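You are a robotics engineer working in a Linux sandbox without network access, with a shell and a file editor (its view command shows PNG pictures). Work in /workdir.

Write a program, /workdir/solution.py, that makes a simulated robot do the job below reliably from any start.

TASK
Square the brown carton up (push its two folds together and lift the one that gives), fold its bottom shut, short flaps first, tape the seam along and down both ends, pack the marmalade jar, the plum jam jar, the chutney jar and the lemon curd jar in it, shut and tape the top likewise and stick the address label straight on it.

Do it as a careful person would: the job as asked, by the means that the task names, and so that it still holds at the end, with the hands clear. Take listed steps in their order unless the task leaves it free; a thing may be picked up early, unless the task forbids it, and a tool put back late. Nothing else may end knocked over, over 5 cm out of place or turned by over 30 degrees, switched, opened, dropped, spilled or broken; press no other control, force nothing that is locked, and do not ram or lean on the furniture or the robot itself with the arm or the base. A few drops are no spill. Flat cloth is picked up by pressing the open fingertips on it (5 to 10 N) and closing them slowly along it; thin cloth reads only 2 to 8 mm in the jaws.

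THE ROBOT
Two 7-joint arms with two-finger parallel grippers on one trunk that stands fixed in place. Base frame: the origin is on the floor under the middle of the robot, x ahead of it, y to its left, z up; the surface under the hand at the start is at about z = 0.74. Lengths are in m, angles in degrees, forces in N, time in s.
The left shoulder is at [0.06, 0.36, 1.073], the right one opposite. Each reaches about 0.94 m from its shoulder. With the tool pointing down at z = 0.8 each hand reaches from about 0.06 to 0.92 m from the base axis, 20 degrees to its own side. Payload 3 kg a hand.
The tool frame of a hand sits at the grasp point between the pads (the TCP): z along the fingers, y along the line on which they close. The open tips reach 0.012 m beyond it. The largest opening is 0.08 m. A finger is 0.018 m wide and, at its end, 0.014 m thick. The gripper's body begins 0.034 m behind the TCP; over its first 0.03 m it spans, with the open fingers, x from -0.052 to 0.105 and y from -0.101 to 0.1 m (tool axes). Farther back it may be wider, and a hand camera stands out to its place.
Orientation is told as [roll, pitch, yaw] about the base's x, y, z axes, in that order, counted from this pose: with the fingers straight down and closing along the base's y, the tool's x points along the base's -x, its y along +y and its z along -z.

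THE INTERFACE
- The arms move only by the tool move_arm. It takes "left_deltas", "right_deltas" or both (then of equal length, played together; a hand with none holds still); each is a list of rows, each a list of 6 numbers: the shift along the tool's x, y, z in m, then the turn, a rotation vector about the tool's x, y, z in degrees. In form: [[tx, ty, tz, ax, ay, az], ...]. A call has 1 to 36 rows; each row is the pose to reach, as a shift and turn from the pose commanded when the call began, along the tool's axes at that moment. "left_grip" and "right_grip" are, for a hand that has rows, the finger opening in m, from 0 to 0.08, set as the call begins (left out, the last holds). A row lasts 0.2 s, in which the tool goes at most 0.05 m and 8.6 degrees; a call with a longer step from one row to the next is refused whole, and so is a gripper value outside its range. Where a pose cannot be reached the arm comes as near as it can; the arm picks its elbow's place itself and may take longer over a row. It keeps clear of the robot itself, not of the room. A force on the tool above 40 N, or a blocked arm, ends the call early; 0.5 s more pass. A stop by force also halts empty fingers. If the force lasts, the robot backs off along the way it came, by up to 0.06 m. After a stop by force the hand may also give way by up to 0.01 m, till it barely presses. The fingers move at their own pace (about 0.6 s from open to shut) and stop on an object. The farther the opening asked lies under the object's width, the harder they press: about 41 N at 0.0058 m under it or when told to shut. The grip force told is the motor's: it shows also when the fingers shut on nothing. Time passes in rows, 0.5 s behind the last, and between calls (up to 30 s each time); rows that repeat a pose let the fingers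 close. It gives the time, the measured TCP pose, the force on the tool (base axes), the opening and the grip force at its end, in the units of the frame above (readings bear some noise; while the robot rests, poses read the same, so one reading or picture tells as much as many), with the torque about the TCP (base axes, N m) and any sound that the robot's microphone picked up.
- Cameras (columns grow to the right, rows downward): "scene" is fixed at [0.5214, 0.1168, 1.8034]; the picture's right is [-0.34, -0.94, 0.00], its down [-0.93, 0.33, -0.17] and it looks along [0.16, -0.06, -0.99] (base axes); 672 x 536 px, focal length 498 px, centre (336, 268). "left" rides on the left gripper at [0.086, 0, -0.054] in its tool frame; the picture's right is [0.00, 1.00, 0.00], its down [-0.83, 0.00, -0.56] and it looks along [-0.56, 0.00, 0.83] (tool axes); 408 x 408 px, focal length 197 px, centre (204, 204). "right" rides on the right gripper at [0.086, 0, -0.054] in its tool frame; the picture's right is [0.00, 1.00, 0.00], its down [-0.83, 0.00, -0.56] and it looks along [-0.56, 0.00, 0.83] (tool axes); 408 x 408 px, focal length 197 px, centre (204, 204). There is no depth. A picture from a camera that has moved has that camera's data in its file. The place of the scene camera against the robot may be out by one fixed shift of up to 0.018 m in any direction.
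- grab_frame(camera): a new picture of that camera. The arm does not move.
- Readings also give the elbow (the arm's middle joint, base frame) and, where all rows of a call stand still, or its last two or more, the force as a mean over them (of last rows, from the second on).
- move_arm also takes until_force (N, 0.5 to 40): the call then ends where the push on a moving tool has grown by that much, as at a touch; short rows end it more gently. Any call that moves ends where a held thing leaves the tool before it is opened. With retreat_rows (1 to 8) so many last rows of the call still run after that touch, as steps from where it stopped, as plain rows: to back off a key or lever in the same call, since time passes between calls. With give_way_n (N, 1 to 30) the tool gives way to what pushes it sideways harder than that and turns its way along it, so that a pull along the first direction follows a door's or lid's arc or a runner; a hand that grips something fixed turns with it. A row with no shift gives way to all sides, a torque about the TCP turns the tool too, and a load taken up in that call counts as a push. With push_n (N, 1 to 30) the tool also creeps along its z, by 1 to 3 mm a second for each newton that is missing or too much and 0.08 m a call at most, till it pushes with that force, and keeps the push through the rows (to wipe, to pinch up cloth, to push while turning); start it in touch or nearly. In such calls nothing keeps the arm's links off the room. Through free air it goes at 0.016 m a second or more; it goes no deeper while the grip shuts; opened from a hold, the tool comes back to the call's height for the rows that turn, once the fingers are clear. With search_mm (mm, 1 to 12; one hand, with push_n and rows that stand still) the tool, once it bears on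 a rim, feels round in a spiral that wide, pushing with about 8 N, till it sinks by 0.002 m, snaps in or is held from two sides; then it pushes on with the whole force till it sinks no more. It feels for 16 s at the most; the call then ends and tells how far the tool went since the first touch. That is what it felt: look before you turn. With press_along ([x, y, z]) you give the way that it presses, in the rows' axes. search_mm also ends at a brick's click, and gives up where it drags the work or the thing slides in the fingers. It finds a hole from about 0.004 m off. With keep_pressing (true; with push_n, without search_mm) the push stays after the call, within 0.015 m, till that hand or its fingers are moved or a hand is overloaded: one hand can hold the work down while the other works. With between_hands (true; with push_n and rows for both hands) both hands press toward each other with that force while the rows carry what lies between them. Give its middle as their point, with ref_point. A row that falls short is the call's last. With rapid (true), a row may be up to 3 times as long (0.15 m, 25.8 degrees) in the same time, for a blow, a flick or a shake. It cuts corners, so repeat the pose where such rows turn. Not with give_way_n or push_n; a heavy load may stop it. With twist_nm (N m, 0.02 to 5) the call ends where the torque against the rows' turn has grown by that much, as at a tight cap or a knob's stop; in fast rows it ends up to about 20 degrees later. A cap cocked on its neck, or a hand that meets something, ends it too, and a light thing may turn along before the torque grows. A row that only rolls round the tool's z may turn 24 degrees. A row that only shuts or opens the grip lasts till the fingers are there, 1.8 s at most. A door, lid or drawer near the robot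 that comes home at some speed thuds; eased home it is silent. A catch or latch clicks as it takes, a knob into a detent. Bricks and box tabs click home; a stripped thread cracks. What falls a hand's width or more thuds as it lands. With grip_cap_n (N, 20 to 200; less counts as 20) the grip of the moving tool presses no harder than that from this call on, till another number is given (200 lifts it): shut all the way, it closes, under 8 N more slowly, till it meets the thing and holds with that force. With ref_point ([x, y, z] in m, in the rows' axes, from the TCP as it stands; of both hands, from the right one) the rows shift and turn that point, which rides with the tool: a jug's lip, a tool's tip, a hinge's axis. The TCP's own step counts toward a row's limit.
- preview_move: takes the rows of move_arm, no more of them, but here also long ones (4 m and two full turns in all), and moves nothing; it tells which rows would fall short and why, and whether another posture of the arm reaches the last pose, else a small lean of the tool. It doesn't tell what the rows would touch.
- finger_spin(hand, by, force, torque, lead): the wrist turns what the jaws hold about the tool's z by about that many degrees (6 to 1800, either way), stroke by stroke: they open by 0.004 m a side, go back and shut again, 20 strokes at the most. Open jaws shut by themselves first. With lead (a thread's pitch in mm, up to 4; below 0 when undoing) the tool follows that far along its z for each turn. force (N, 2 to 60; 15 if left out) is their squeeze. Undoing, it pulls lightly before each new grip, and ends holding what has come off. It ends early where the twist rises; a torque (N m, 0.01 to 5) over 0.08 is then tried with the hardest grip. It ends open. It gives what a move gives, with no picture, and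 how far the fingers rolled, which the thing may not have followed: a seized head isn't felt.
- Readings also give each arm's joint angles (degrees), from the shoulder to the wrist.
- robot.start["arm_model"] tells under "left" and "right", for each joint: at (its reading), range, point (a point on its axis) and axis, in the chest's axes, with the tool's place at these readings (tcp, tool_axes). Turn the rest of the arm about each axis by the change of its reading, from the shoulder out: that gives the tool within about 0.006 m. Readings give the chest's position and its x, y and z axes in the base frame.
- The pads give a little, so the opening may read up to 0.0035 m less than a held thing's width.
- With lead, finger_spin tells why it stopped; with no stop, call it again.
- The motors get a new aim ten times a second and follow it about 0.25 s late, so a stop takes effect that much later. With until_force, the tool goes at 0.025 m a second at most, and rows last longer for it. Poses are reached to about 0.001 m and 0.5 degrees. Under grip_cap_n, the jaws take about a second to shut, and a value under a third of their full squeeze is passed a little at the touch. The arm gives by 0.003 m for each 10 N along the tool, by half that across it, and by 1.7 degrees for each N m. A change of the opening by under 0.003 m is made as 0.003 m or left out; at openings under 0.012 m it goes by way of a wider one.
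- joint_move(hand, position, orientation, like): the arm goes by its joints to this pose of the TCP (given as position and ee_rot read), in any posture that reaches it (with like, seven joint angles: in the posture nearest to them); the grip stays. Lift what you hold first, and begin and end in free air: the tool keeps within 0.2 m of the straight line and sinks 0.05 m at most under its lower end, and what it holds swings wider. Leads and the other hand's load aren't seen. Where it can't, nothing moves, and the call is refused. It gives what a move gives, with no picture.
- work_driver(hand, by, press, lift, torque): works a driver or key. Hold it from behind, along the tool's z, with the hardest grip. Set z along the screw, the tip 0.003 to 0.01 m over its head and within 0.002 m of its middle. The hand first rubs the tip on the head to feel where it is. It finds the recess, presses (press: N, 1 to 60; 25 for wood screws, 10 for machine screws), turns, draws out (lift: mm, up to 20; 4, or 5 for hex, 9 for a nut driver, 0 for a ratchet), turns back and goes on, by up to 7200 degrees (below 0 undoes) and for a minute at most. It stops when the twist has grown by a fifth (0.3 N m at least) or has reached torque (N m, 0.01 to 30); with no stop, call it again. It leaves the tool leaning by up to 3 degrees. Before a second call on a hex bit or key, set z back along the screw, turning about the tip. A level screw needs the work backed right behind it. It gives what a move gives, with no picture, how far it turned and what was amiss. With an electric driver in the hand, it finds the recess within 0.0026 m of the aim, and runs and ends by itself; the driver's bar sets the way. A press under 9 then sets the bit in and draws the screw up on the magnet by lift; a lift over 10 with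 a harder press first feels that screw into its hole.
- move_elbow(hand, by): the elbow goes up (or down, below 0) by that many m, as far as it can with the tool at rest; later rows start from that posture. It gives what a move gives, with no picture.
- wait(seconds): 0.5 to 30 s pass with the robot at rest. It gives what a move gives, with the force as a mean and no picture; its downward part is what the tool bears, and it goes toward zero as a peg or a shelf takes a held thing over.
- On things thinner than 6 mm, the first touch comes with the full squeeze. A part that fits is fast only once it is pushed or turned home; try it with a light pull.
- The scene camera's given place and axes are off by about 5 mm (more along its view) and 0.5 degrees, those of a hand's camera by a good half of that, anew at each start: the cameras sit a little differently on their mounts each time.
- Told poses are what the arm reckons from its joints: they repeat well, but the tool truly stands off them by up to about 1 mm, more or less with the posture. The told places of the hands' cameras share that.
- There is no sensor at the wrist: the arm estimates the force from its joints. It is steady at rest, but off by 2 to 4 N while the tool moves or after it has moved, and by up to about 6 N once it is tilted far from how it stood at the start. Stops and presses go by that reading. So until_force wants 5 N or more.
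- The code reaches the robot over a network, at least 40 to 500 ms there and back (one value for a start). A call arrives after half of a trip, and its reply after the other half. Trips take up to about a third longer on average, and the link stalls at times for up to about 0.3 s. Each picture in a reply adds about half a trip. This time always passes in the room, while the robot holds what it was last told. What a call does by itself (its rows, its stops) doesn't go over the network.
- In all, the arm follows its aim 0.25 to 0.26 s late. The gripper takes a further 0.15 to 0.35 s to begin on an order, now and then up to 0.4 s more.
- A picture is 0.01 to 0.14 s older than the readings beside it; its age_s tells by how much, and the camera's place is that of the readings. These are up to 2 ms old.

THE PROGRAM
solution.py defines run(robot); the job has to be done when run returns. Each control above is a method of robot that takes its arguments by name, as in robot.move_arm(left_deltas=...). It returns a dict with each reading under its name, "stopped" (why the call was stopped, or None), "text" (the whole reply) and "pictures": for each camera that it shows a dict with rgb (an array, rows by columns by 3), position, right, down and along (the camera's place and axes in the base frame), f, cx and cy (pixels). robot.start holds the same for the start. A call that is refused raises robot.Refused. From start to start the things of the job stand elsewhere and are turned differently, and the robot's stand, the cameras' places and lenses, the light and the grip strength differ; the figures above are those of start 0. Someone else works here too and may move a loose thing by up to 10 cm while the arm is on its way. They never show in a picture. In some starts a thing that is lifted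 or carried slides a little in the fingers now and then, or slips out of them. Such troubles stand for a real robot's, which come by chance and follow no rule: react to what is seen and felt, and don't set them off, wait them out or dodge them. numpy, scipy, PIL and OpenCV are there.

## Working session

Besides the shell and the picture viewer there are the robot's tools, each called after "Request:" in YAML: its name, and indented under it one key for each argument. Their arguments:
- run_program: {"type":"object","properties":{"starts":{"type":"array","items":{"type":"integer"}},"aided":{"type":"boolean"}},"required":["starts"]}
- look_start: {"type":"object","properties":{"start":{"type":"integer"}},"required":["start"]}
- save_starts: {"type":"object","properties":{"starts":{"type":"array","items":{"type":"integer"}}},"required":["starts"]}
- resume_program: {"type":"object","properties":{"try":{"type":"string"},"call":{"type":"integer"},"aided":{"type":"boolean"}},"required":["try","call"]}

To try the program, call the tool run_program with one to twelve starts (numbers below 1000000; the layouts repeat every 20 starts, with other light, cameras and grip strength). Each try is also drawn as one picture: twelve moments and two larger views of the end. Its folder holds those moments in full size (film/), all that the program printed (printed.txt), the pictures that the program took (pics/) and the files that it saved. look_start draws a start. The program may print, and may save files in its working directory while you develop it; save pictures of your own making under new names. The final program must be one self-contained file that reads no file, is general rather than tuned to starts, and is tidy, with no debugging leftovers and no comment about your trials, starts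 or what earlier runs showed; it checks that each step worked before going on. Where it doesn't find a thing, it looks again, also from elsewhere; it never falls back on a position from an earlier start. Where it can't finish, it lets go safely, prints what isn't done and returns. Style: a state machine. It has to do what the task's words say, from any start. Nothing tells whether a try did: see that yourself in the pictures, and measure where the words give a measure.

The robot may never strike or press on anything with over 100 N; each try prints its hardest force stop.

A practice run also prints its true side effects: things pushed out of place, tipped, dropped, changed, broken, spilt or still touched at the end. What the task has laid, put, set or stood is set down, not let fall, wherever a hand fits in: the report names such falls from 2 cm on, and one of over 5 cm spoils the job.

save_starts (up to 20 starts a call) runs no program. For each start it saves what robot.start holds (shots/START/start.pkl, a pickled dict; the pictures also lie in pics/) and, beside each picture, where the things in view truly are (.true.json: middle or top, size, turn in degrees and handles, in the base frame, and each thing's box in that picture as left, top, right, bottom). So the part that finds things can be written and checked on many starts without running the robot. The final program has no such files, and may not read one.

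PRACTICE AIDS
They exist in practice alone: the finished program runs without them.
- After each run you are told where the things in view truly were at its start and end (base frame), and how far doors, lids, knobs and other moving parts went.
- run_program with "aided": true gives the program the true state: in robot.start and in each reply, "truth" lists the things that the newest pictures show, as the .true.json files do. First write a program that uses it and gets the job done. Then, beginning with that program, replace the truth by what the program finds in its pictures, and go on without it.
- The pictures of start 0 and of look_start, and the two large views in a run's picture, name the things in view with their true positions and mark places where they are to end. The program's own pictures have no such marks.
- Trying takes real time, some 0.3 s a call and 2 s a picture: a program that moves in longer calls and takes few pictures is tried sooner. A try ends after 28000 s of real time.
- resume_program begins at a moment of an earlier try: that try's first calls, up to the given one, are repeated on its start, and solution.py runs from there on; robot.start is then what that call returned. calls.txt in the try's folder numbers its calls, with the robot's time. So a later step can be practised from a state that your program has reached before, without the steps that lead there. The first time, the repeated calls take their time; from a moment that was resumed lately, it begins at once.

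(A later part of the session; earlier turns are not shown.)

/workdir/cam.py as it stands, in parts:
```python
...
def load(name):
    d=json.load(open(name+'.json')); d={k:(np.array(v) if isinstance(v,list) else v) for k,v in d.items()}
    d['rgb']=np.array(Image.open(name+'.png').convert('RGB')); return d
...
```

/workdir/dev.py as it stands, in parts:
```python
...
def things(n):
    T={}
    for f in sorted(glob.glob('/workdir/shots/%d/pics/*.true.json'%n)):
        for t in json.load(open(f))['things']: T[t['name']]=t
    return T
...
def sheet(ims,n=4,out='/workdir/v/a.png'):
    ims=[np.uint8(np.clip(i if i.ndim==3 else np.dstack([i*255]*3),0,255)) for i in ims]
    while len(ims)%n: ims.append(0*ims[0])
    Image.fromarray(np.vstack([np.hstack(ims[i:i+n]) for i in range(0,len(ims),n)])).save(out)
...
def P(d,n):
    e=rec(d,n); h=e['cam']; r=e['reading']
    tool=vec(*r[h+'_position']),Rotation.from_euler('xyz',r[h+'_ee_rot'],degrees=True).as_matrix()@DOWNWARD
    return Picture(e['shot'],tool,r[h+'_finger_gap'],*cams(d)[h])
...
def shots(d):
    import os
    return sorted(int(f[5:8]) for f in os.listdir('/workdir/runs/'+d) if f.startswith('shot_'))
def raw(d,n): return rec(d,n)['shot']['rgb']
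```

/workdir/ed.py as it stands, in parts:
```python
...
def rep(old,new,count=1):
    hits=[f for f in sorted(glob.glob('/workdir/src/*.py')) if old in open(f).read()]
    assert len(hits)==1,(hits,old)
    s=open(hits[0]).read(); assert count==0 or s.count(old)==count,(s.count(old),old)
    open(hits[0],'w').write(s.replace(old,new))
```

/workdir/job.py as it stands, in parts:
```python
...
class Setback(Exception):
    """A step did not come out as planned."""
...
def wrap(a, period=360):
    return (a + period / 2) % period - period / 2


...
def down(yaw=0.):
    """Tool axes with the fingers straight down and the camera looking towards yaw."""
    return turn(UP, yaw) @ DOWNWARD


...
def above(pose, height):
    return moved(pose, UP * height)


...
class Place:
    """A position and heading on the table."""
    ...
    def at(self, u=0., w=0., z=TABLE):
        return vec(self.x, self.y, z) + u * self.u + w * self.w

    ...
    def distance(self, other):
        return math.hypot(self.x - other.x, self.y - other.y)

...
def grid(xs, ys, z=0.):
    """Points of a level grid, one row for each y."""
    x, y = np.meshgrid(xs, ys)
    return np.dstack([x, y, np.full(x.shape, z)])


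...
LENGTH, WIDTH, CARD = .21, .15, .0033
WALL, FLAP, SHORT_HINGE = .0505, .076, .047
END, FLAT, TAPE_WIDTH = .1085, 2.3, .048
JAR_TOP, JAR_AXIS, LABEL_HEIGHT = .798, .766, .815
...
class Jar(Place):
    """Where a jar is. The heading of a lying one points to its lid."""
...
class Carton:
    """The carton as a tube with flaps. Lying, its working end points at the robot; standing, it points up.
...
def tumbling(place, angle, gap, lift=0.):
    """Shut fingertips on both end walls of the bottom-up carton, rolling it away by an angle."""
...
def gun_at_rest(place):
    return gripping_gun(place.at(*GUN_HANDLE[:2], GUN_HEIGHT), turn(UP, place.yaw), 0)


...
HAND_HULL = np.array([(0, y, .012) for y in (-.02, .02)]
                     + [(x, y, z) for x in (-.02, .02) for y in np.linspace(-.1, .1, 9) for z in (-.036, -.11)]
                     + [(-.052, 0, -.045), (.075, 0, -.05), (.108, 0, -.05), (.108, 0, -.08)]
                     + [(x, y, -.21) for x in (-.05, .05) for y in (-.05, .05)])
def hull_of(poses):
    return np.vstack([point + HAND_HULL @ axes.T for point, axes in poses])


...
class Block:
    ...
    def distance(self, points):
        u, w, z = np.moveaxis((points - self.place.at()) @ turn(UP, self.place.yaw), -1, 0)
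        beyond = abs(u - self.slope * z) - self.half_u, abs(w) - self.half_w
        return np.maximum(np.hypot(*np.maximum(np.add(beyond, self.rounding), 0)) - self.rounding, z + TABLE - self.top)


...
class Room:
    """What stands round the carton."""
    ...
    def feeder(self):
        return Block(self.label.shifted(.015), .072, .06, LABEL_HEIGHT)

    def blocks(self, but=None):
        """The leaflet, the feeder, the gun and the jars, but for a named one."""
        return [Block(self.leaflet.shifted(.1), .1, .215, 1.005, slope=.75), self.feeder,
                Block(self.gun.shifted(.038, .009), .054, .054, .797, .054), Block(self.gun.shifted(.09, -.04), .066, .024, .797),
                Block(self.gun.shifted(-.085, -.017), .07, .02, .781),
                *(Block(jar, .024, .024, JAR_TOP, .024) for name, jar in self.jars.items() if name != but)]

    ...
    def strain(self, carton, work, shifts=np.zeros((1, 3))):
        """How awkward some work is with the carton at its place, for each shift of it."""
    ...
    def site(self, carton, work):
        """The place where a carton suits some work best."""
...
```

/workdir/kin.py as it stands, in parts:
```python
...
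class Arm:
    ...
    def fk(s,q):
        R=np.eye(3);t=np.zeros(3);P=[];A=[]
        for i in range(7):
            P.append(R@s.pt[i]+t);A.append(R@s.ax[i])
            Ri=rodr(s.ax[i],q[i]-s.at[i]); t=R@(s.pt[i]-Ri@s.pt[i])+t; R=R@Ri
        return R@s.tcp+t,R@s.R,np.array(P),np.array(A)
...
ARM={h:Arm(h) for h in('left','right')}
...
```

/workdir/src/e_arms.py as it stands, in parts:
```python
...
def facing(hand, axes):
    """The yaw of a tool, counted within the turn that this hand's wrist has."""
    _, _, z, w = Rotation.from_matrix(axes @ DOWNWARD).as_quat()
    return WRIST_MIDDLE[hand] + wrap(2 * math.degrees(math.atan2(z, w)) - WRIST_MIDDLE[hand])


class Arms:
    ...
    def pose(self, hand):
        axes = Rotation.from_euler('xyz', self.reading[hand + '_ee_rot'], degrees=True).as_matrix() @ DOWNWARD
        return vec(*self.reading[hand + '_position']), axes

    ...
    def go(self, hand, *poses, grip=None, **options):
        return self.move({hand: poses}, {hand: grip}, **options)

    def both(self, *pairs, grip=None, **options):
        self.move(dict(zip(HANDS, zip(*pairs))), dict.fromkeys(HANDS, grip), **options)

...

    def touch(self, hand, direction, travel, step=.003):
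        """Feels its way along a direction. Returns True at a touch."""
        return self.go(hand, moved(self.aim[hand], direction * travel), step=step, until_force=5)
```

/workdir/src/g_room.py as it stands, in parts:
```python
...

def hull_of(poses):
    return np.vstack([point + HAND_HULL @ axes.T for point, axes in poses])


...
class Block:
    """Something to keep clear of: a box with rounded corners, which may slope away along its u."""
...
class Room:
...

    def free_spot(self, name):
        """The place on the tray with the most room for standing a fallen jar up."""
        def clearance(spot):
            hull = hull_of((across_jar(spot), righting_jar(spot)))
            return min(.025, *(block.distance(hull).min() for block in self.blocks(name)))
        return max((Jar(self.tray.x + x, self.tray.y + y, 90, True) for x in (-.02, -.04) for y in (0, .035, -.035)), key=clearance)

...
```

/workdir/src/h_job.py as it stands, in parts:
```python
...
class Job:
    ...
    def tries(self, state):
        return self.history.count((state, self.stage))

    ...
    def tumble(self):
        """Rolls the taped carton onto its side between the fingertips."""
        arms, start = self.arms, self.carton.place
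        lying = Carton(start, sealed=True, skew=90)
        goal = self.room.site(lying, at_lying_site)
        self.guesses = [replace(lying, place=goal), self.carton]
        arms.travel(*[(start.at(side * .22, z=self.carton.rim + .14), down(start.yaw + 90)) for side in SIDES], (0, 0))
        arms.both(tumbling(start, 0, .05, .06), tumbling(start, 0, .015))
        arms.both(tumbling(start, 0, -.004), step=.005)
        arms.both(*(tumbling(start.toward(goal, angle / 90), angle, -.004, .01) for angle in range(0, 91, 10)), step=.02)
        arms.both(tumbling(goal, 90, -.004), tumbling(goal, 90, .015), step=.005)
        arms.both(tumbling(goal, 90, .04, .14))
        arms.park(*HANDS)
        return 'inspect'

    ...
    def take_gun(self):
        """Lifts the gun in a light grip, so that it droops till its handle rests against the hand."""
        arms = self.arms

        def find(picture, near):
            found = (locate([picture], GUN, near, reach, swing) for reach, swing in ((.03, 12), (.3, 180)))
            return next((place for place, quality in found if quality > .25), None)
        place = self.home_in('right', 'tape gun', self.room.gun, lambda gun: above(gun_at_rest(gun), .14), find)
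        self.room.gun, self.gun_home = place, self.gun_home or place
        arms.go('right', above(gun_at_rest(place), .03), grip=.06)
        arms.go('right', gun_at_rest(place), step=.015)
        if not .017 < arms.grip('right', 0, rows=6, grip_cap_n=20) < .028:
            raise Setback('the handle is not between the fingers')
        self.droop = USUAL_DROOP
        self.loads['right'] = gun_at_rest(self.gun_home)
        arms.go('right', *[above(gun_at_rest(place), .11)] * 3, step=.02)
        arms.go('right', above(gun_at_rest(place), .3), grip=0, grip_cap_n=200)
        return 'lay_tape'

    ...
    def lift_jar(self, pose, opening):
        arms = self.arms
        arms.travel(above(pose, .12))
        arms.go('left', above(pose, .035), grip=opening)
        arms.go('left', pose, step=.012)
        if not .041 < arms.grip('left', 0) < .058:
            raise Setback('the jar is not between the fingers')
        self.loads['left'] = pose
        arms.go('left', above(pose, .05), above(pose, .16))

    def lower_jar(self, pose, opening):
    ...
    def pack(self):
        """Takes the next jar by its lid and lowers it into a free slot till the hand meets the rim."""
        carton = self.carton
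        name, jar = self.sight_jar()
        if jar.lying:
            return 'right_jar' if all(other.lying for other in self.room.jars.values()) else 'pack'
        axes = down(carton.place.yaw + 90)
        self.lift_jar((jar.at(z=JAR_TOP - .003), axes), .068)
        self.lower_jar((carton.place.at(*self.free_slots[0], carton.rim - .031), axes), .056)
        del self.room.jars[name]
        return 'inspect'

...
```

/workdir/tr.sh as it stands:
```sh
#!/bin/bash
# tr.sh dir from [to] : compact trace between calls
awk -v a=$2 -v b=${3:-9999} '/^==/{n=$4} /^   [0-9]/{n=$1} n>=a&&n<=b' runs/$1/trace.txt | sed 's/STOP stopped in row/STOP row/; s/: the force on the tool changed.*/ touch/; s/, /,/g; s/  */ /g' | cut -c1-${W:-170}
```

```bash
cd /workdir; W=230 ./tr.sh 078_start226 0 4 | grep locate;  W=230 ./tr.sh 078_start226 119 148; echo; W=230 ./tr.sh 078_start228 123 142
```

```text
 . locate (0.4170 -0.2144 -90.4) q0.17 4.5s
 . locate (0.5934 -0.2148 -90.2) q0.09 5.7s
 . locate (0.4364 -0.5346 11.9) q0.52 7.1s
 . locate (0.3670 0.1046 0.0) q0.39 1.8s
 . locate (0.5404 0.1142 -0.5) q0.31 0.1s
 . locate (0.6640 -0.2130 0.0) q0.30 1.7s
 . locate (0.4076 0.1452 0.0) q0.70 0.0s
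 . locate (0.3270 0.1450 0.0) q0.59 0.0s
 . locate (0.4076 0.0636 0.0) q0.70 0.0s
 . locate (0.3266 0.0632 0.0) q0.66 0.0s
 119 t285.4 m R [0.485,-0.55,1.098] F[0.4,-2.4,2.8] g0.0601 q[30,-23,-49,130,-19,68,-9] 
 120 t287.0 j R [0.48,-0.55,1.1] F[0.1,-1.4,-0.8] g0.0601 q[4,-18,-26,132,-9,65,-18] 
== inspect call 120 t287
 121 t289.7 m L [0.519,-0.107,1.107] F[-0.7,0.5,0.4] g0.0800 q[30,18,18,90,-6,73,-64] R [0.427,-0.329,1.107] F[0.2,-0.4,1.0] g0.0800 q[22,-35,-15,146,-10,69,-54] 
 . recognise (0.4730 -0.2180 -112.6) standing skew 88 flaps [90,90,90,90,'T',1,-1] q0.246
 true {'bottom_c': [0.4735,-0.217,0.917],'yaw': -113.0,'bottom': [90,90,93,93],'top_c': [0.4735,-0.2165,0.82],'top': [None,None,-1,1],'skew': 87} 0.6s
 . taped (-1,True) 0.0s
 . taped (1,True) 0.0s
== tumble call 123 t290
 124 t295.1 m L [0.558,-0.015,1.056] F[-0.6,0.3,0.0] g0.0000 q[31,14,7,103,-2,64,16] R [0.388,-0.422,1.056] F[0.1,-0.9,0.2] g0.0000 q[-4,-38,-6,156,-4,62,16] 
 125 t299.0 m L [0.474,-0.07,0.901] F[1.8,-1.6,-1.3] g0.0017 q[9,38,19,116,86,79,-37] R [0.369,-0.323,0.9] F[-1.2,4.2,2.9] g0.0000 q[71,-37,-114,164,60,60,-50] STOP row 15 (left hand): the force on the tool passed its limit at 40 
 SETBACK stopped in row 15 (left hand): the force on the tool passed its limit at 40 N (the readings are from after the stop); the commanded pose is now the measured one
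== recover call 125 t299
 126 t300.5 m R [0.369,-0.323,0.9] F[-1.2,3.0,3.3] g0.0120 q[71,-37,-114,164,60,60,-50] 
 127 t302.0 m R [0.357,-0.351,0.899] F[-0.7,4.1,2.8] g0.0120 q[67,-35,-117,163,55,65,-48] 
 128 t304.0 m R [0.357,-0.351,1.06] F[-4.0,2.7,1.3] g0.0120 q[11,-42,-56,171,58,74,-20] 
 129 t305.5 m L [0.474,-0.07,0.901] F[2.8,-0.9,-0.6] g0.0120 q[9,38,19,116,86,79,-37] 
 130 t307.0 m L [0.482,-0.048,0.906] F[-2.6,-8.9,6.9] g0.0120 q[7,37,18,116,84,81,-36] 
 131 t309.0 m L [0.486,-0.041,1.061] F[1.2,-0.7,-1.7] g0.0120 q[4,17,21,121,86,85,-22] 
 132 t312.7 m L [0.451,0.152,1.1] F[0.5,0.2,-0.3] g0.0120 q[0,-22,26,135,10,65,19] R [0.48,-0.551,1.1] F[-0.4,-0.8,0.5] g0.0120 q[8,-19,-30,131,-10,65,-16] 
 133 t314.2 j L [0.45,0.15,1.1] F[-0.2,1.1,0.3] g0.0120 q[24,-20,4,135,1,64,27] 
 134 t315.2 j R [0.48,-0.55,1.1] F[1.9,-1.1,2.4] g0.0120 q[4,-18,-26,132,-8,65,-17] 
== inspect call 134 t315
 135 t318.7 m L [0.52,-0.116,1.148] F[0.0,0.7,-1.0] g0.0798 q[36,20,13,81,-4,80,-60] R [0.44,-0.343,1.146] F[0.4,-2.4,0.2] g0.0800 q[23,-34,-17,139,-10,74,-59] 
 . recognise (0.4730 -0.2184 -112.6) standing skew 88 flaps [90,90,90,90,'T',1,-1] q0.241
 true {'bottom_c': [0.4735,-0.217,0.917],'yaw': -113.0,'bottom': [90,90,93,93],'top_c': [0.4735,-0.2165,0.82],'top': [None,None,-1,1],'skew': 87} 0.7s
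 . taped (-1,True) 0.0s
 . taped (1,True) 0.0s
== tumble call 137 t319
 138 t324.2 m L [0.558,-0.015,1.057] F[0.4,1.1,0.1] g0.0000 q[35,14,2,103,0,64,15] R [0.389,-0.423,1.057] F[0.7,-1.5,1.7] g0.0000 q[-4,-38,-6,156,-5,62,16] 
 139 t327.9 m L [0.473,-0.071,0.897] F[2.1,-0.8,-0.9] g0.0000 q[15,38,12,115,89,83,-38] R [0.369,-0.323,0.895] F[-1.8,2.5,3.9] g0.0000 q[72,-37,-115,164,60,60,-51] 
 140 t329.4 m L [0.468,-0.086,0.898] F[2.8,8.5,-0.1] g0.0000 q[16,38,13,115,90,81,-38] R [0.376,-0.308,0.895] F[-5.7,-6.6,5.6] g0.0000 q[74,-38,-114,164,64,57,-52] 
 141 t333.9 m L [0.586,-0.139,0.884] F[3.6,5.7,-0.4] g0.0000 q[18,54,13,87,89,78,64] R [0.507,-0.366,0.882] F[-4.2,-2.3,1.1] g0.0000 q[98,-44,-128,138,61,64,49] 
 142 t335.9 m L [0.589,-0.124,0.874] F[0.7,-1.0,-0.4] g0.0000 q[17,55,12,88,88,79,63] R [0.501,-0.382,0.873] F[-3.4,3.0,3.0] g0.0000 q[98,-45,-130,137,58,65,49] 
 143 t337.9 m L [0.598,-0.101,1.014] F[2.1,-1.4,-1.3] g0.0000 q[15,38,12,95,88,81,72] R [0.492,-0.405,1.013] F[-1.7,2.8,1.3] g0.0000 q[78,-19,-112,142,68,83,59] 
 144 t343.3 m L [0.45,0.15,1.101] F[-0.8,0.2,0.3] g0.0000 q[21,-19,7,135,3,65,26] R [0.48,-0.55,1.1] F[0.3,-1.5,-0.5] g0.0000 q[100,26,-130,131,21,68,-42] 
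 145 t347.1 j R [0.48,-0.55,1.1] F[2.1,-1.7,2.0] g0.0000 q[4,-18,-26,132,-8,65,-17] 
== inspect call 145 t347
 146 t350.6 m L [0.52,-0.117,1.147] F[-0.3,0.8,-0.3] g0.0796 q[33,20,16,81,-5,80,-60] R [0.439,-0.344,1.147] F[1.4,-3.8,1.3] g0.0798 q[23,-34,-16,139,-10,74,-60] 
 . recognise (0.5190 -0.2464 -108.5) lying sealed skew 90 flaps [0,0,0,0] q0.122
 true {'bottom_c': [0.565,-0.261,0.8185],'yaw': -108.6,'bottom': [90,90,92,91],'top_c': [0.473,-0.23,0.8185],'top': [None,1,-1,1],'skew': 87} 1.1s
== stand call 148 t351

 123 t275.7 m L [0.527,-0.108,1.107] F[-0.6,-0.6,2.8] g0.0801 q[29,20,19,88,-7,74,-66] R [0.424,-0.325,1.107] F[-0.2,0.4,0.0] g0.0801 q[22,-36,-14,146,-9,69,-51] 
 . recognise (0.4754 -0.2164 -115.1) standing skew 88 flaps [90,90,90,90,'T',1,-1] q0.225
 true {'bottom_c': [0.474,-0.2175,0.917],'yaw': -115.5,'bottom': [90,90,90,90],'top_c': [0.474,-0.2175,0.82],'top': [None,None,-1,1],'skew': 87} 0.6s
 . taped (-1,True) 0.0s
 . taped (1,True) 0.0s
== tumble call 125 t276
 126 t280.4 m L [0.569,-0.017,1.057] F[0.5,-1.1,1.7] g0.0000 q[30,16,7,100,-2,64,13] R [0.382,-0.416,1.056] F[-0.1,-0.9,0.3] g0.0000 q[-5,-40,-5,158,-3,62,18] 
 127 t284.0 m L [0.481,-0.07,0.897] F[-0.4,0.7,3.1] g0.0000 q[7,41,20,112,81,80,-35] R [0.368,-0.315,0.897] F[-1.4,-3.4,-0.5] g0.0000 q[68,-42,-112,166,61,54,-51] 
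 128 t285.4 m L [0.476,-0.082,0.897] F[3.6,14.7,3.7] g0.0000 q[8,41,21,112,82,78,-35] R [0.375,-0.302,0.897] F[-5.2,-13.1,2.8] g0.0000 q[70,-44,-111,166,65,51,-53] 
 129 t289.7 m L [0.622,-0.134,0.883] F[2.7,7.8,1.5] g0.0000 q[15,62,16,74,80,80,71] R [0.527,-0.358,0.882] F[-3.5,-10.5,-0.9] g0.0000 q[97,-48,-125,138,64,58,48] 
 130 t291.7 m L [0.626,-0.122,0.873] F[-1.0,1.6,0.9] g0.0000 q[14,63,16,73,79,81,71] R [0.521,-0.372,0.873] F[-1.1,-3.5,-0.8] g0.0000 q[97,-48,-127,137,62,60,48] 
 131 t293.4 m L [0.636,-0.1,1.013] F[-1.2,-0.5,1.7] g0.0000 q[11,47,16,82,80,84,78] R [0.511,-0.395,1.012] F[-2.5,-2.2,1.2] g0.0000 q[75,-24,-105,143,70,75,60] 
 132 t298.7 m L [0.45,0.15,1.1] F[-0.6,-0.9,0.1] g0.0000 q[18,-20,10,135,4,64,25] R [0.48,-0.55,1.1] F[-0.4,-0.3,-0.4] g0.0000 q[96,28,-127,131,24,69,-44] 
 REFUSED joint_move it found no way there; nothing moved
== recover call 132 t299
 133 t300.1 m R [0.48,-0.551,1.099] F[-0.2,-0.2,-0.1] g0.0120 q[96,28,-127,131,24,69,-44] 
 134 t301.3 m R [0.479,-0.551,1.13] F[0.2,0.6,1.2] g0.0120 q[96,30,-129,128,24,74,-44] 
 135 t302.0 m R [0.48,-0.55,1.15] F[0.6,0.0,0.1] g0.0120 q[95,30,-130,125,24,76,-44] 
 136 t303.2 m L [0.45,0.15,1.1] F[-1.2,-0.4,-0.4] g0.0120 q[18,-20,10,135,4,64,25] 
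 137 t304.4 m L [0.45,0.15,1.13] F[-1.0,-0.7,-0.7] g0.0120 q[18,-21,9,132,4,69,25] 
 138 t305.1 m L [0.45,0.15,1.15] F[-0.9,0.0,0.8] g0.0120 q[18,-21,9,129,4,72,25] 
 139 t306.1 m L [0.45,0.15,1.1] F[-0.2,-2.8,0.7] g0.0120 q[18,-20,10,135,4,64,25] R [0.48,-0.55,1.1] F[-1.1,0.1,0.5] g0.0120 q[96,28,-127,131,24,69,-44] 
 140 t310.4 j R [0.48,-0.551,1.1] F[1.0,-1.8,1.2] g0.0120 q[4,-18,-26,132,-9,65,-18] 
== inspect call 140 t310
 141 t314.2 m L [0.557,-0.109,1.147] F[0.0,-1.1,2.1] g0.0801 q[29,25,19,74,-8,82,-65] R [0.464,-0.33,1.148] F[0.2,-0.7,1.4] g0.0798 q[23,-29,-16,135,-8,73,-56] 
 . recognise (0.5462 -0.2346 -112.5) lying sealed skew 90 flaps [0,0,0,0] q0.128
 true {'bottom_c': [0.591,-0.257,0.8185],'yaw': -113.0,'bottom': [90,90,90,None],'top_c': [0.4975,-0.218,0.8185],'top': [1,0,-1,1],'skew': 87} 0.7s
```

```bash
cd /workdir; python3 - <<'E'
from dev import *
T=things(6)
for k,t in T.items():
    if 'feed' in k or 'label' in k: print(k,t)
d='078_start226'
print(shots(d))
sheet([raw(d,n) for n in shots(d) if n in (2,122,136,147,148,149)][:4],4)
import pickle
s=pickle.load(open('runs/%s/state_123.pkl'%d,'rb'))['job'][1]
print(s['room'])
E
ls runs/078_start226/film
```

```text
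address label {'name': 'address label', 'centre': [0.539, 0.115, 0.815], 'size': [0.076, 0.114, 0.0], 'yaw': -90.0, 'tilt': 0, 'foot_top_z': [0.814, 0.816], 'box': [217, 161, 274, 228]}
label feeder {'name': 'label feeder', 'centre': [0.565, 0.115, 0.777], 'size': [0.12, 0.118, 0.075], 'yaw': -90.0, 'tilt': 0, 'foot_top_z': [0.74, 0.815], 'box': [206, 147, 292, 231]}
[2, 4, 6, 7, 16, 17, 19, 20, 28, 29, 40, 41, 48, 49, 56, 57, 64, 70, 73, 83, 93, 99, 102, 112, 122, 123, 136, 137, 147, 148, 159, 160, 166, 167, 173, 174, 177, 190, 191, 194, 207, 208, 211, 227, 228, 231, 244, 245, 248, 261, 262, 264, 265, 273, 274, 291, 297, 300, 310, 320, 326, 329, 339, 348, 349, 353, 355, 362, 383, 384]
('Room', [('raw', np.float64(0.23400000000000007)), ('Place', [np.float64(0.664), np.float64(-0.213), np.float64(0.0)]), ('Place', [np.float64(0.367), np.float64(0.1046), np.float64(0.0)]), ('Place', [np.float64(0.5404), np.float64(0.1142), np.float64(-0.49777270918936245)]), ('Place', [np.float64(0.43640000000000007), np.float64(-0.5356000000000001), np.float64(10.279756074405759)]), ('dict', {'marmalade': ('Jar', [np.float64(0.3270000000000001), np.float64(0.1450000000000002), 0.0, False]), 'plum jam': ('Jar', [np.float64(0.3266000000000001), np.float64(0.06320000000000013), 0.0, False]), 'chutney': ('Jar', [np.float64(0.4076000000000002), np.float64(0.1452000000000002), 0.0, False]), 'lemon curd': ('Jar', [np.float64(0.4076000000000002), np.float64(0.06360000000000013), 0.0, False])})])
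00_0s.png
01_46s.png
02_74s.png
03_111s.png
04_140s.png
05_200s.png
06_258s.png
07_361s.png
08_451s.png
09_621s.png
10_727s.png
11_841s.png
```

View /workdir/v/a.png

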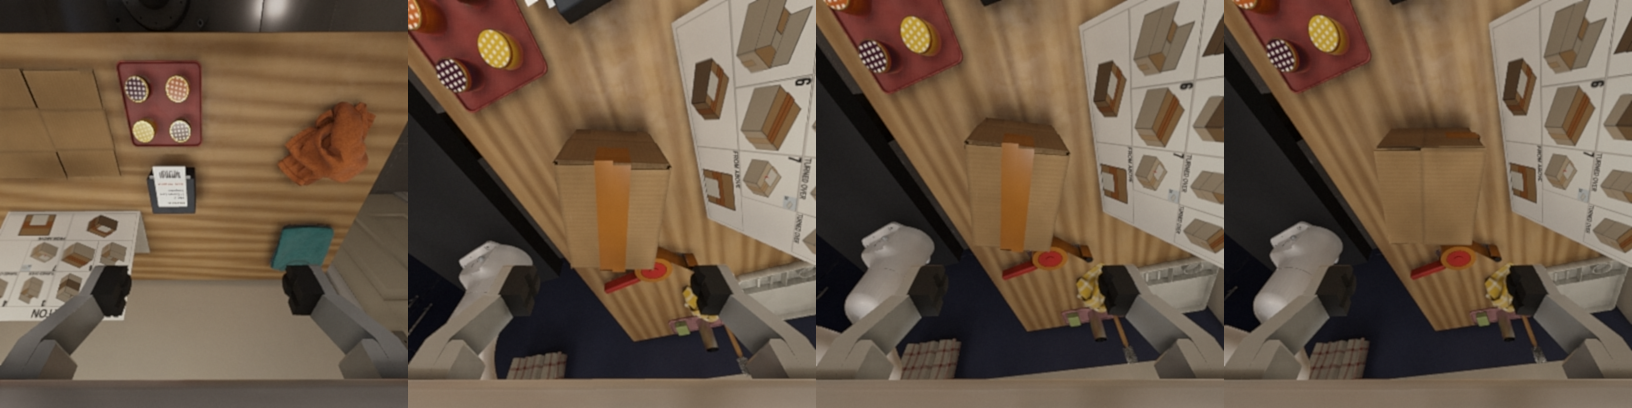

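```bash
cd /workdir; cat kin.py | head -60; cat col.py | head -40
```

```text
import numpy as np,pickle,math
from scipy.spatial.transform import Rotation as Rot
from lib import *
_d=pickle.load(open('/workdir/shots/0/start.pkl','rb'))
def rodr(a,t):
    K=np.array([[0,-a[2],a[1]],[a[2],0,-a[0]],[-a[1],a[0],0]]); return np.eye(3)+math.sin(t)*K+(1-math.cos(t))*K@K
class Arm:
    def __init__(s,h):
        m=_d['arm_model'][h]; s.at=np.radians(m['at']); s.rng=np.radians(m['range']); c=V(0,0,1.073)
        s.pt=np.array(m['point'])+c; s.ax=np.array([unit(a) for a in m['axis']]); s.tcp=V(*m['tcp'])+c; s.R=np.array(m['tool_axes']).T
    def fk(s,q):
        R=np.eye(3);t=np.zeros(3);P=[];A=[]
        for i in range(7):
            P.append(R@s.pt[i]+t);A.append(R@s.ax[i])
            Ri=rodr(s.ax[i],q[i]-s.at[i]); t=R@(s.pt[i]-Ri@s.pt[i])+t; R=R@Ri
        return R@s.tcp+t,R@s.R,np.array(P),np.array(A)
    def ik(s,p,R,q,it=60,center=0.05):
        q=q.copy(); mid=s.rng.mean(1); half=(s.rng[:,1]-s.rng[:,0])/2
        for k in range(it):
            x,Rx,P,A=s.fk(q); e=np.r_[p-x,0.3*Rot.from_matrix(R@Rx.T).as_rotvec()]
            J=np.vstack([np.cross(A,x-P).T,0.3*A.T]); Ji=J.T@np.linalg.inv(J@J.T+1e-4*np.eye(6))
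            n=(q-mid)/half; dq=Ji@e
            if k<it-8: dq+=(np.eye(7)-Ji@J)@(-center*10*n**5)
            dq*=min(1,0.3/max(1e-9,abs(dq).max())); q=np.clip(q+dq,s.rng[:,0],s.rng[:,1])
        x,Rx,P,A=s.fk(q)
        return q,np.linalg.norm(p-x)+0.003*ang(R,Rx)
    def margin(s,q): return np.degrees(np.minimum(q-s.rng[:,0],s.rng[:,1]-q).min())
    def solve(s,p,R,n=8,seed=0):
        g=np.random.default_rng(seed); out=[]
        for k in range(n):
            q0=s.at if k==0 else np.clip(s.at+g.normal(size=7)*[0.7,0.5,0.7,0.3,1.2,0.6,1.5],s.rng[:,0],s.rng[:,1])
            q,e=s.ik(np.asarray(p,float),R,q0)
            if e<0.002: out.append(q)
        return out
    def track(s,poses,q):
        qs=[];worst=0
        for p,R in poses:
            q,e=s.ik(np.asarray(p,float),R,q,it=20); qs.append(q); worst=max(worst,e)
        return np.array(qs),worst
ARM={h:Arm(h) for h in('left','right')}
def deg(q): return np.round(np.degrees(q)).astype(int).tolist()
from kin import *
def seg(a,b,r,n=None):
    n=n or max(2,int(np.linalg.norm(b-a)/0.03)+1); return [np.r_[a+(b-a)*t,r] for t in np.linspace(0,1,n)]
def handpts(gap=0.03):
    S=[]
    for z in(-.055,-.085): S+=seg(V(0,-.08,z),V(0,.08,z),.024)
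    S+=seg(V(.03,0,-.09),V(.09,0,-.07),.012)+[V(.091,0,-.065,.022),V(-.04,0,-.062,.02)]
    for s in(-1,1): S+=seg(V(0,s*(gap/2+.008),.003),V(0,s*(gap/2+.014),-.03),.01,4)
    S+=seg(V(0,0,-.13),V(0,0,-.2),.046)
    return np.array(S)
def arm(h,q,gap=.03):
    x,R,P,A=ARM[h].fk(q); H=handpts(gap); H[:,:3]=x+H[:,:3]@R.T
    sh=P[0]; el=P[3]; wr=P[4]; f=x-R[:,2]*.2034
    S=seg(sh-UP*.3,sh,.07)+seg(sh-A[1]*.06,sh+A[1]*.06,.06)+seg(sh,P[2]+(sh-P[2])*.2,.06)+seg(P[2]+(sh-P[2])*.2,el,.055)+seg(el-A[3]*.055,el+A[3]*.055,.055)
    e2=wr-A[4]*np.dot(wr-el,A[4])*.75
    S+=seg(el,e2,.055)+seg(e2,wr,.05)+seg(wr-A[5]*.07,wr+A[5]*.07,.05)+seg(wr,f,.05)+seg(f,f-R[:,2]*.04,.045)
    return np.vstack([S,H])
GUN=np.array(seg(V(-.14,-.0165,0),V(-.03,-.0165,0),.015)+[V(.038+.033*cosd(a),.009+.033*sind(a),z,.021) for a in range(0,360,45) for z in(-.01,.01)]+seg(V(.142,-.05,-.016),V(.142,-.05,.016),.012,3)+seg(V(-.03,-.03,-.02),V(.13,-.045,-.02),.01))
def dist(A,B):
    D=np.linalg.norm(A[:,None,:3]-B[None,:,:3],axis=2)-A[:,None,3]-B[None,:,3]; return D.min()
GRIP=V(-.055,-.0165,0); RG=Rot.from_euler('y',-33,degrees=True).as_matrix()@rpy()
def gtool(r,t,phi): G=gunR(t,phi); return r+G@(GRIP-ROLLER),G@RG
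def gpts(r,t,phi): G=gunR(t,phi); S=GUN.copy(); S[:,:3]=r+(S[:,:3]-ROLLER)@G.T; return S
def stroke(c,u,f0=125,f1=30):
    return [(c+u*a+UP*z,f) for a,z,f in((-.119,-.045,f0),(-.119,.012,f0-10),(-.08,.014,100),(0,.014,85),(.06,.014,65),(.119,.014,f1+10),(.119,-.045,f1))]
```

```bash
cd /workdir; cat > t17.py <<'E'
import col,kin,numpy as np
from dev import *
import job
room=Room(.234,Place(.664,-.213,0),Place(.367,.1046,0),Place(.5404,.1142,-.5),Place(.4364,-.5356,10),{'a':Jar(.4076,.0636),'b':Jar(.3266,.0632)})
for q in ([9,38,19,116,86,79,-37],[15,38,12,115,89,83,-38]):
    q=np.radians(q); x,R,P,A=kin.ARM['left'].fk(q)
    print('tcp',x.round(3),'wrist',P[4].round(3),P[5].round(3),P[6].round(3),'A5',A[5].round(2),'A4',A[4].round(2)); print(R.round(2))
    H=x+HAND_HULL@R.T
    for nm,b in zip(('leaf','feeder','g','g','g','ja','jb'),room.blocks()):
        d=b.distance(H); print(nm,d.min().round(3),HAND_HULL[d.argmin()],H[d.argmin()].round(3))
c=Carton(Place(.473,-.218,-112.6),True,False,88)
print(room.strain(c,at_tumble_site),room.site(c,at_tumble_site),room.strain(replace(c,place=room.site(c,at_tumble_site)),at_tumble_site))
for gap,lift in ((.05,.06),(.03,.03),(.015,0)):
    H=hull_of([tumbling(c.place,0,gap,lift)[0]]); print(gap,room.feeder.distance(H).min())
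E
python3 t17.py; grep -n "^   125\|^   124" -A0 runs/078_start226/trace.txt | cut -c1-400; grep -n "" runs/078_start226/calls.txt | sed -n 123,128p | cut -c1-300
```

```text
tcp [ 0.471 -0.071  0.9  ] wrist [0.513 0.135 0.978] [0.513 0.135 0.978] [0.509 0.021 0.9  ] A5 [-0.82  0.34 -0.47] A4 [-0.35  0.35  0.87]
[[-0.84 -0.39 -0.38]
 [ 0.35  0.16 -0.92]
 [ 0.43 -0.9  -0.  ]]
leaf 0.203 [-0.05  0.05 -0.21] [0.574 0.113 0.833]
feeder 0.017 [-0.02  0.1  -0.11] [0.491 0.04  0.801]
g 0.38 [ 0.    -0.02   0.012] [ 0.474 -0.086  0.918]
g 0.452 [ 0.    -0.02   0.012] [ 0.474 -0.086  0.918]
g 0.458 [ 0.    -0.02   0.012] [ 0.474 -0.086  0.918]
ja 0.027 [ 0.02  0.1  -0.11] [0.457 0.054 0.818]
jb 0.104 [ 0.02   0.1   -0.036] [ 0.429 -0.015  0.818]
tcp [ 0.477 -0.071  0.897] wrist [0.517 0.137 0.973] [0.517 0.137 0.973] [0.514 0.022 0.896] A5 [-0.82  0.33 -0.46] A4 [-0.37  0.3   0.88]
[[-0.84 -0.39 -0.38]
 [ 0.35  0.15 -0.93]
 [ 0.41 -0.91  0.01]]
leaf 0.197 [-0.05  0.05 -0.21] [0.578 0.114 0.829]
feeder 0.014 [-0.05  0.05 -0.21] [0.578 0.114 0.829]
g 0.382 [ 0.    -0.02   0.012] [ 0.48  -0.085  0.916]
g 0.453 [ 0.    -0.02   0.012] [ 0.48  -0.085  0.916]
g 0.46 [ 0.    -0.02   0.012] [ 0.48  -0.085  0.916]
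ja 0.032 [ 0.02  0.1  -0.11] [0.462 0.053 0.813]
jb 0.11 [ 0.02   0.1   -0.036] [ 0.435 -0.016  0.814]
[2.37248713] Place(x=np.float64(0.4799999999999999), y=np.float64(-0.2199999999999999), yaw=np.int64(-104)) [4.44143028e-30]
0.05 0.04291685606152107
0.03 0.012916856061521043
0.015 0.015553697561132562
161:   124 t295.1 m L [0.558, -0.015, 1.056] F[-0.6, 0.3, 0.0] g0.0000 q[31, 14, 7, 103, -2, 64, 16] R [0.388, -0.422, 1.056] F[0.1, -0.9, 0.2] g0.0000 q[-4, -38, -6, 156, -4, 62, 16] 
162:   125 t299.0 m L [0.474, -0.07, 0.901] F[1.8, -1.6, -1.3] g0.0017 q[9, 38, 19, 116, 86, 79, -37] R [0.369, -0.323, 0.9] F[-1.2, 4.2, 2.9] g0.0000 q[71, -37, -114, 164, 60, 60, -50] STOP stopped in row 15 (left hand): the force on the tool passed its limit at 40 N (the readings are from after the stop); the commanded pose is now the measured one
123:123 290.1 s grab_frame
124:124 295.1 s move_arm
125:125 299.0 s move_arm
126:126 300.5 s move_arm
127:127 302.0 s move_arm
128:128 304.0 s move_arm
```

```bash
cd /workdir; grep -l "held thing left" runs/0[5-7]*_start*/trace.txt | while read f; do echo "$f"; grep -B2 "held thing left" $f | grep -v SETBACK | cut -c1-200 | sed 's/, /,/g' | tail -3; done 2>/dev/null | head -70; grep -h "held thing" runs/075_start*/printed.txt | cut -c1-120
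```

```text
runs/056_start5/trace.txt
       true {'bottom_c': [0.477,-0.215,0.917],'yaw': -103.3,'bottom': [90,90,90,90],'top': [None,None,None,1],'skew': 87} 2.2s
== return_gun call 206 t418
   207 t423.4 m R [0.489,-0.549,1.039] F[-1.0,-0.9,1.7] g0.0000 q[12,-25,-39,153,-5,24,-27] heard: thud STOP stopped in row 12 (right hand): the held thing left the tool; the commanded pose 
runs/058_start3/trace.txt
   144 t360.3 m L [0.477,-0.148,0.913] F[-0.8,-0.3,-0.7] g0.0800 q[-19,60,70,122,-159,38,31] 
   145 t362.9 m L [0.477,-0.148,0.915] F[-1.0,-0.9,2.9] g0.0065 q[-19,60,70,122,-161,39,31] 
   146 t367.8 m L [0.575,-0.214,0.912] F[1.2,0.0,3.9] g0.0000 q[4,71,67,72,-45,61,-57] STOP stopped in row 18 (left hand): the held thing left the tool; the commanded pose is now the measure
runs/064_start11/trace.txt
   114 t291.9 m R [0.349,-0.495,0.988] F[2.4,0.6,-6.6] g0.0219 q[17,38,-57,116,22,133,-94] heard: rip STOP stopped in row 5 (right hand): the force on the tool changed by as much as was aske
   115 t295.1 m R [0.351,-0.494,0.94] F[-1.0,-4.4,-5.1] g0.0219 q[15,44,-53,116,26,129,-96] heard: rip 
   116 t296.7 m R [0.334,-0.531,1.003] F[-0.1,1.5,-3.4] g0.0000 q[21,38,-65,116,18,129,-85] heard: snap STOP stopped in row 5 (right hand): the held thing left the tool; the commanded pose i
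runs/065_start10/trace.txt
   206 t507.1 m L [0.334,0.135,0.794] F[-1.6,-0.4,0.8] g0.0678 q[6,11,25,161,-31,9,36] 
   207 t509.4 m L [0.334,0.135,0.794] F[-0.9,-0.7,0.1] g0.0454 q[6,11,25,161,-31,9,36] 
   208 t511.2 m L [0.334,0.135,0.922] F[-2.3,0.0,-1.0] g0.0000 q[4,-22,40,163,24,37,-3] STOP stopped in row 5 (left hand): the held thing left the tool; the commanded pose is now the measure
runs/065_start15/trace.txt
   110 t272.3 m R [0.395,-0.56,0.769] F[-1.0,0.3,-1.2] g0.0220 q[-7,20,-16,153,34,9,-68] 
   111 t274.8 m R [0.396,-0.56,0.88] F[0.3,0.6,-4.4] g0.0220 q[7,-5,-39,158,-8,27,-36] 
   112 t276.6 m R [0.396,-0.56,1.016] F[-0.7,-0.5,-1.0] g0.0000 q[2,-27,-32,151,-18,54,-28] STOP stopped in row 4 (right hand): the held thing left the tool; the commanded pose is now the me
runs/065_start7/trace.txt
   68 t181.6 m R [0.426,-0.644,0.769] F[-0.7,-0.8,0.0] g0.0600 q[-12,26,-21,140,31,18,-73] 
   69 t185.9 m R [0.426,-0.644,0.769] F[0.1,-1.0,0.6] g0.0220 q[-12,26,-20,141,31,17,-73] 
   70 t187.6 m R [0.427,-0.644,0.853] F[-1.2,0.3,1.6] g0.0148 q[-2,12,-34,144,14,27,-61] STOP stopped in row 5 (right hand): the held thing left the tool; the commanded pose is now the measu
runs/067_start20/trace.txt
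   186 t473.4 m L [0.621,0.237,0.795] F[0.4,0.0,0.8] g0.0680 q[27,32,-14,121,16,29,-33] 
   187 t475.4 m L [0.621,0.237,0.794] F[0.9,-1.2,-0.4] g0.0455 q[27,32,-14,121,16,29,-33] 
   188 t477.1 m L [0.62,0.237,0.902] F[-0.7,0.6,0.9] g0.0020 q[30,19,-18,122,9,40,-28] STOP stopped in row 5 (left hand): the held thing left the tool; the commanded pose is now the measured
runs/070_start25/trace.txt
   115 t245.0 m R [0.488,-0.55,0.769] F[1.5,-0.6,-0.3] g0.0595 q[-4,26,-16,140,24,16,-44] 
   116 t249.2 m R [0.489,-0.549,0.77] F[1.6,1.3,1.3] g0.0220 q[-4,26,-16,140,24,16,-44] 
   117 t250.8 m R [0.489,-0.55,0.845] F[1.3,1.0,-0.2] g0.0175 q[3,13,-25,143,12,25,-36] STOP stopped in row 5 (right hand): the held thing left the tool; the commanded pose is now the measur
runs/070_start3/trace.txt
   39 t74.9 m L [0.436,0.07,0.795] F[0.4,0.3,1.7] g0.0677 q[19,22,16,141,-17,19,50] 
   40 t76.9 m L [0.435,0.07,0.795] F[0.6,0.2,1.4] g0.0458 q[19,21,16,141,-17,19,50] 
   41 t78.2 m L [0.435,0.07,0.915] F[-0.8,-1.8,-1.0] g0.0000 q[14,2,24,142,-2,35,39] STOP stopped in row 3 (left hand): the held thing left the tool; the commanded pose is now the measured o
runs/072_start10/trace.txt
   246 t577.1 m L [0.39,0.165,0.779] F[-8.1,0.6,26.0] g0.0800 q[25,16,6,152,58,20,-154] 
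   247 t579.1 m L [0.39,0.166,0.779] F[-5.5,-0.4,25.9] g0.0458 q[25,16,6,152,58,20,-155] 
   248 t580.7 m L [0.387,0.166,0.882] F[0.7,0.0,-0.4] g0.0109 q[27,-4,-1,155,32,38,-129] STOP stopped in row 5 (left hand): the held thing left the tool; the commanded pose is now the measur
runs/078_start213/trace.txt
   233 t600.8 m L [0.511,0.341,0.797] F[-1.9,-1.9,0.5] g0.0680 q[-47,26,42,142,-46,24,6] 
   234 t602.9 m L [0.511,0.342,0.797] F[-1.9,-1.6,0.4] g0.0451 q[-47,26,42,142,-46,24,6] 
   235 t604.6 m L [0.511,0.342,0.871] F[-1.1,-0.3,-1.1] g0.0000 q[-65,14,64,146,-26,30,-8] STOP stopped in row 5 (left hand): the held thing left the tool; the commanded pose is now the meas
runs/078_start221/trace.txt
   270 t677.4 m R [0.5,-0.518,0.769] F[1.4,0.0,-0.3] g0.0598 q[3,26,-18,140,29,17,-48] 
   271 t682.1 m R [0.5,-0.517,0.769] F[1.1,-0.7,2.2] g0.0220 q[4,26,-18,140,29,17,-47] 
   272 t684.0 m R [0.499,-0.518,0.871] F[-0.3,0.2,-1.1] g0.0147 q[13,9,-32,144,10,28,-33] STOP stopped in row 6 (right hand): the held thing left the tool; the commanded pose is now the meas
runs/078_start222/trace.txt
   209 t452.3 m L [0.464,-0.178,0.863] F[1.7,-3.6,2.2] g0.0442 q[28,40,29,98,-25,48,38] 
   210 t453.7 m L [0.464,-0.178,0.823] F[1.1,1.1,2.5] g0.0350 q[29,44,27,97,-27,45,39] 
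   211 t454.1 m L [0.464,-0.177,0.822] F[0.8,-0.5,2.4] g0.0342 q[29,44,27,97,-27,45,39] STOP stopped in row 1 (left hand): the held thing left the tool; the commanded pose is now the measure
runs/078_start226/trace.txt
   214 t494.3 m L [0.407,0.142,0.796] F[-0.2,-0.1,0.3] g0.0680 q[-13,19,36,151,-41,18,34] 
   215 t496.2 m L [0.407,0.142,0.796] F[1.5,1.0,0.2] g0.0445 q[-13,19,36,151,-41,18,34] 
   216 t497.9 m L [0.407,0.142,0.898] F[-0.3,-0.1,-0.5] g0.0000 q[-27,-9,62,154,15,31,-7] STOP stopped in row 6 (left hand): the held thing left the tool; the commanded pose is now the measu
runs/078_start228/trace.txt
  . taped (-1,True) 0.0s
== return_gun call 314 t662
   315 t665.6 m R [0.441,-0.525,1.039] F[-1.0,-0.4,-0.8] g0.0120 q[0,-22,-22,145,-10,56,-5] heard: thud STOP stopped in row 10 (right hand): the held thing left the tool; the commanded pose 
pack: stopped in row 5 (left hand): the held thing left the tool; the commanded pose is now the measured one
take_gun: stopped in row 8 (right hand): the held thing left the tool; the commanded pose is now the measured one
```

```bash
cd /workdir; cat ed.py; python3 - <<'E'
from ed import rep
rep('src/e_arms.py','''    def touch(self, hand, direction, travel, step=.003):''','''    def venture(self, hand, *poses, grip=None):
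        """Goes slowly, where something may be in the way."""
        if self.go(hand, *poses, grip=grip, step=.01, until_force=12):
            raise Setback(f'the {hand} hand meets something')

    def touch(self, hand, direction, travel, step=.003):''')
rep('src/h_job.py','''        arms.go('right', above(gun_at_rest(place), .03), grip=.06)
        arms.go('right', gun_at_rest(place), step=.015)
''','''        arms.venture('right', gun_at_rest(place), grip=.06)
''')
rep('src/h_job.py','''        arms.go('left', pose, step=.012)
        if not .041''','''        arms.venture('left', pose)
        if not .041''')
rep('src/h_job.py','''        axes = down(carton.place.yaw + 90)
        self.lift_jar((jar.at(z=JAR_TOP - .003), axes), .068)
        self.lower_jar((carton.place.at(*self.free_slots[0], carton.rim - .031), axes), .056)
''','''        yaw = carton.place.yaw + 90
        self.lift_jar(self.room.way_to_jar(name, carton, yaw + 45 * wrap(self.tries('recover'), 3)), .068)
        self.lower_jar((carton.place.at(*self.free_slots[0], carton.rim - .031), down(yaw)), .056)
''')
rep('src/h_job.py','arms.both(tumbling(start, 0, .05, .06), tumbling(start, 0, .015))','arms.both(tumbling(start, 0, .02, .06), tumbling(start, 0, .015, .02))\n        arms.both(tumbling(start, 0, .015), step=.01)')
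rep('src/g_room.py','''    def free_spot(self, name):''','''    def way_to_jar(self, name, carton, yaw):
        """The hand round the lid of a standing jar, turned from a yaw as far as it takes to be clear of all else."""
        blocks = self.blocks(name) + [Block(carton.place, END + FLAP, WIDTH / 2 + FLAP, carton.rim + .035, FLAP)]

        def clearance(pose):
            hull = pose[0] + np.vstack([HAND_HULL, OPEN_FINGERS]) @ pose[1].T
            return min(.008, *(block.distance(hull).min() for block in blocks))
        turns = sorted(range(-75, 76, 15), key=abs)
        return max(((self.jars[name].at(z=JAR_TOP - .003), down(yaw + by)) for by in turns), key=clearance)

    def free_spot(self, name):''')
rep('src/g_room.py','''

def hull_of(poses):''','''OPEN_FINGERS = grid((-.009, .009), (-.053, -.034, .034, .053), .012).reshape(-1, 3)


def hull_of(poses):''')
E
python3 - <<'E'
from dev import *
import pickle,glob
def thaw(v):
    k,x=v
    if k=='raw': return x
    if k=='dict': return {a:thaw(b) for a,b in x.items()}
    if k=='Place': return Place(*x)
    if k=='Jar': return Jar(*x)
    if k=='Room': return Room(*[thaw(a) for a in x])
for d in sorted(glob.glob('runs/078_start*'))+sorted(glob.glob('runs/065_start*')):
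    for f in sorted(glob.glob(d+'/state_*.pkl')):
        s=pickle.load(open(f,'rb'))
        if s['state']=='pack':
            room=thaw(s['job'][1]['room']); c=s['job'][1]['carton']
            pl=thaw(c[1][0]) if c[0]=='Carton' and isinstance(c[1][0],tuple) else None
            if pl is None: print(c); break
            carton=Carton(pl,True,True,90); out=[]
            for n in list(room.jars):
                out.append([round(facing('left',room.way_to_jar(n,carton,pl.yaw+90+k)[1])-pl.yaw-90) for k in (0,45,-45)]); del room.jars[n]
            print(d,round(pl.yaw+90),round(room.tray.yaw),out); break
room=Room(.33,Place(.79,-.1,0),Place(.469,.308,-11),Place(.6556,.2014,10),Place(.55,-.39,2),{'a':Jar(.492,.293),'b':Jar(.5,.247)})
carton=Carton(Place(.486,-.16,-119),True,True,90)
print([round(facing('left',room.way_to_jar('a',carton,-29+k)[1])) for k in (0,45,-45)])
E
```

```text
import glob
def rep(old,new,count=1):
    hits=[f for f in sorted(glob.glob('/workdir/src/*.py')) if old in open(f).read()]
    assert len(hits)==1,(hits,old)
    s=open(hits[0]).read(); assert count==0 or s.count(old)==count,(s.count(old),old)
    open(hits[0],'w').write(s.replace(old,new))Traceback (most recent call last):
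  File "<stdin>", line 2, in <module>
  File "/workdir/ed.py", line 4, in rep
    assert len(hits)==1,(hits,old)
           ^^^^^^^^^^^^
AssertionError: ([], 'src/e_arms.py')
Traceback (most recent call last):
  File "<stdin>", line 19, in <module>
AttributeError: 'Room' object has no attribute 'way_to_jar'
```

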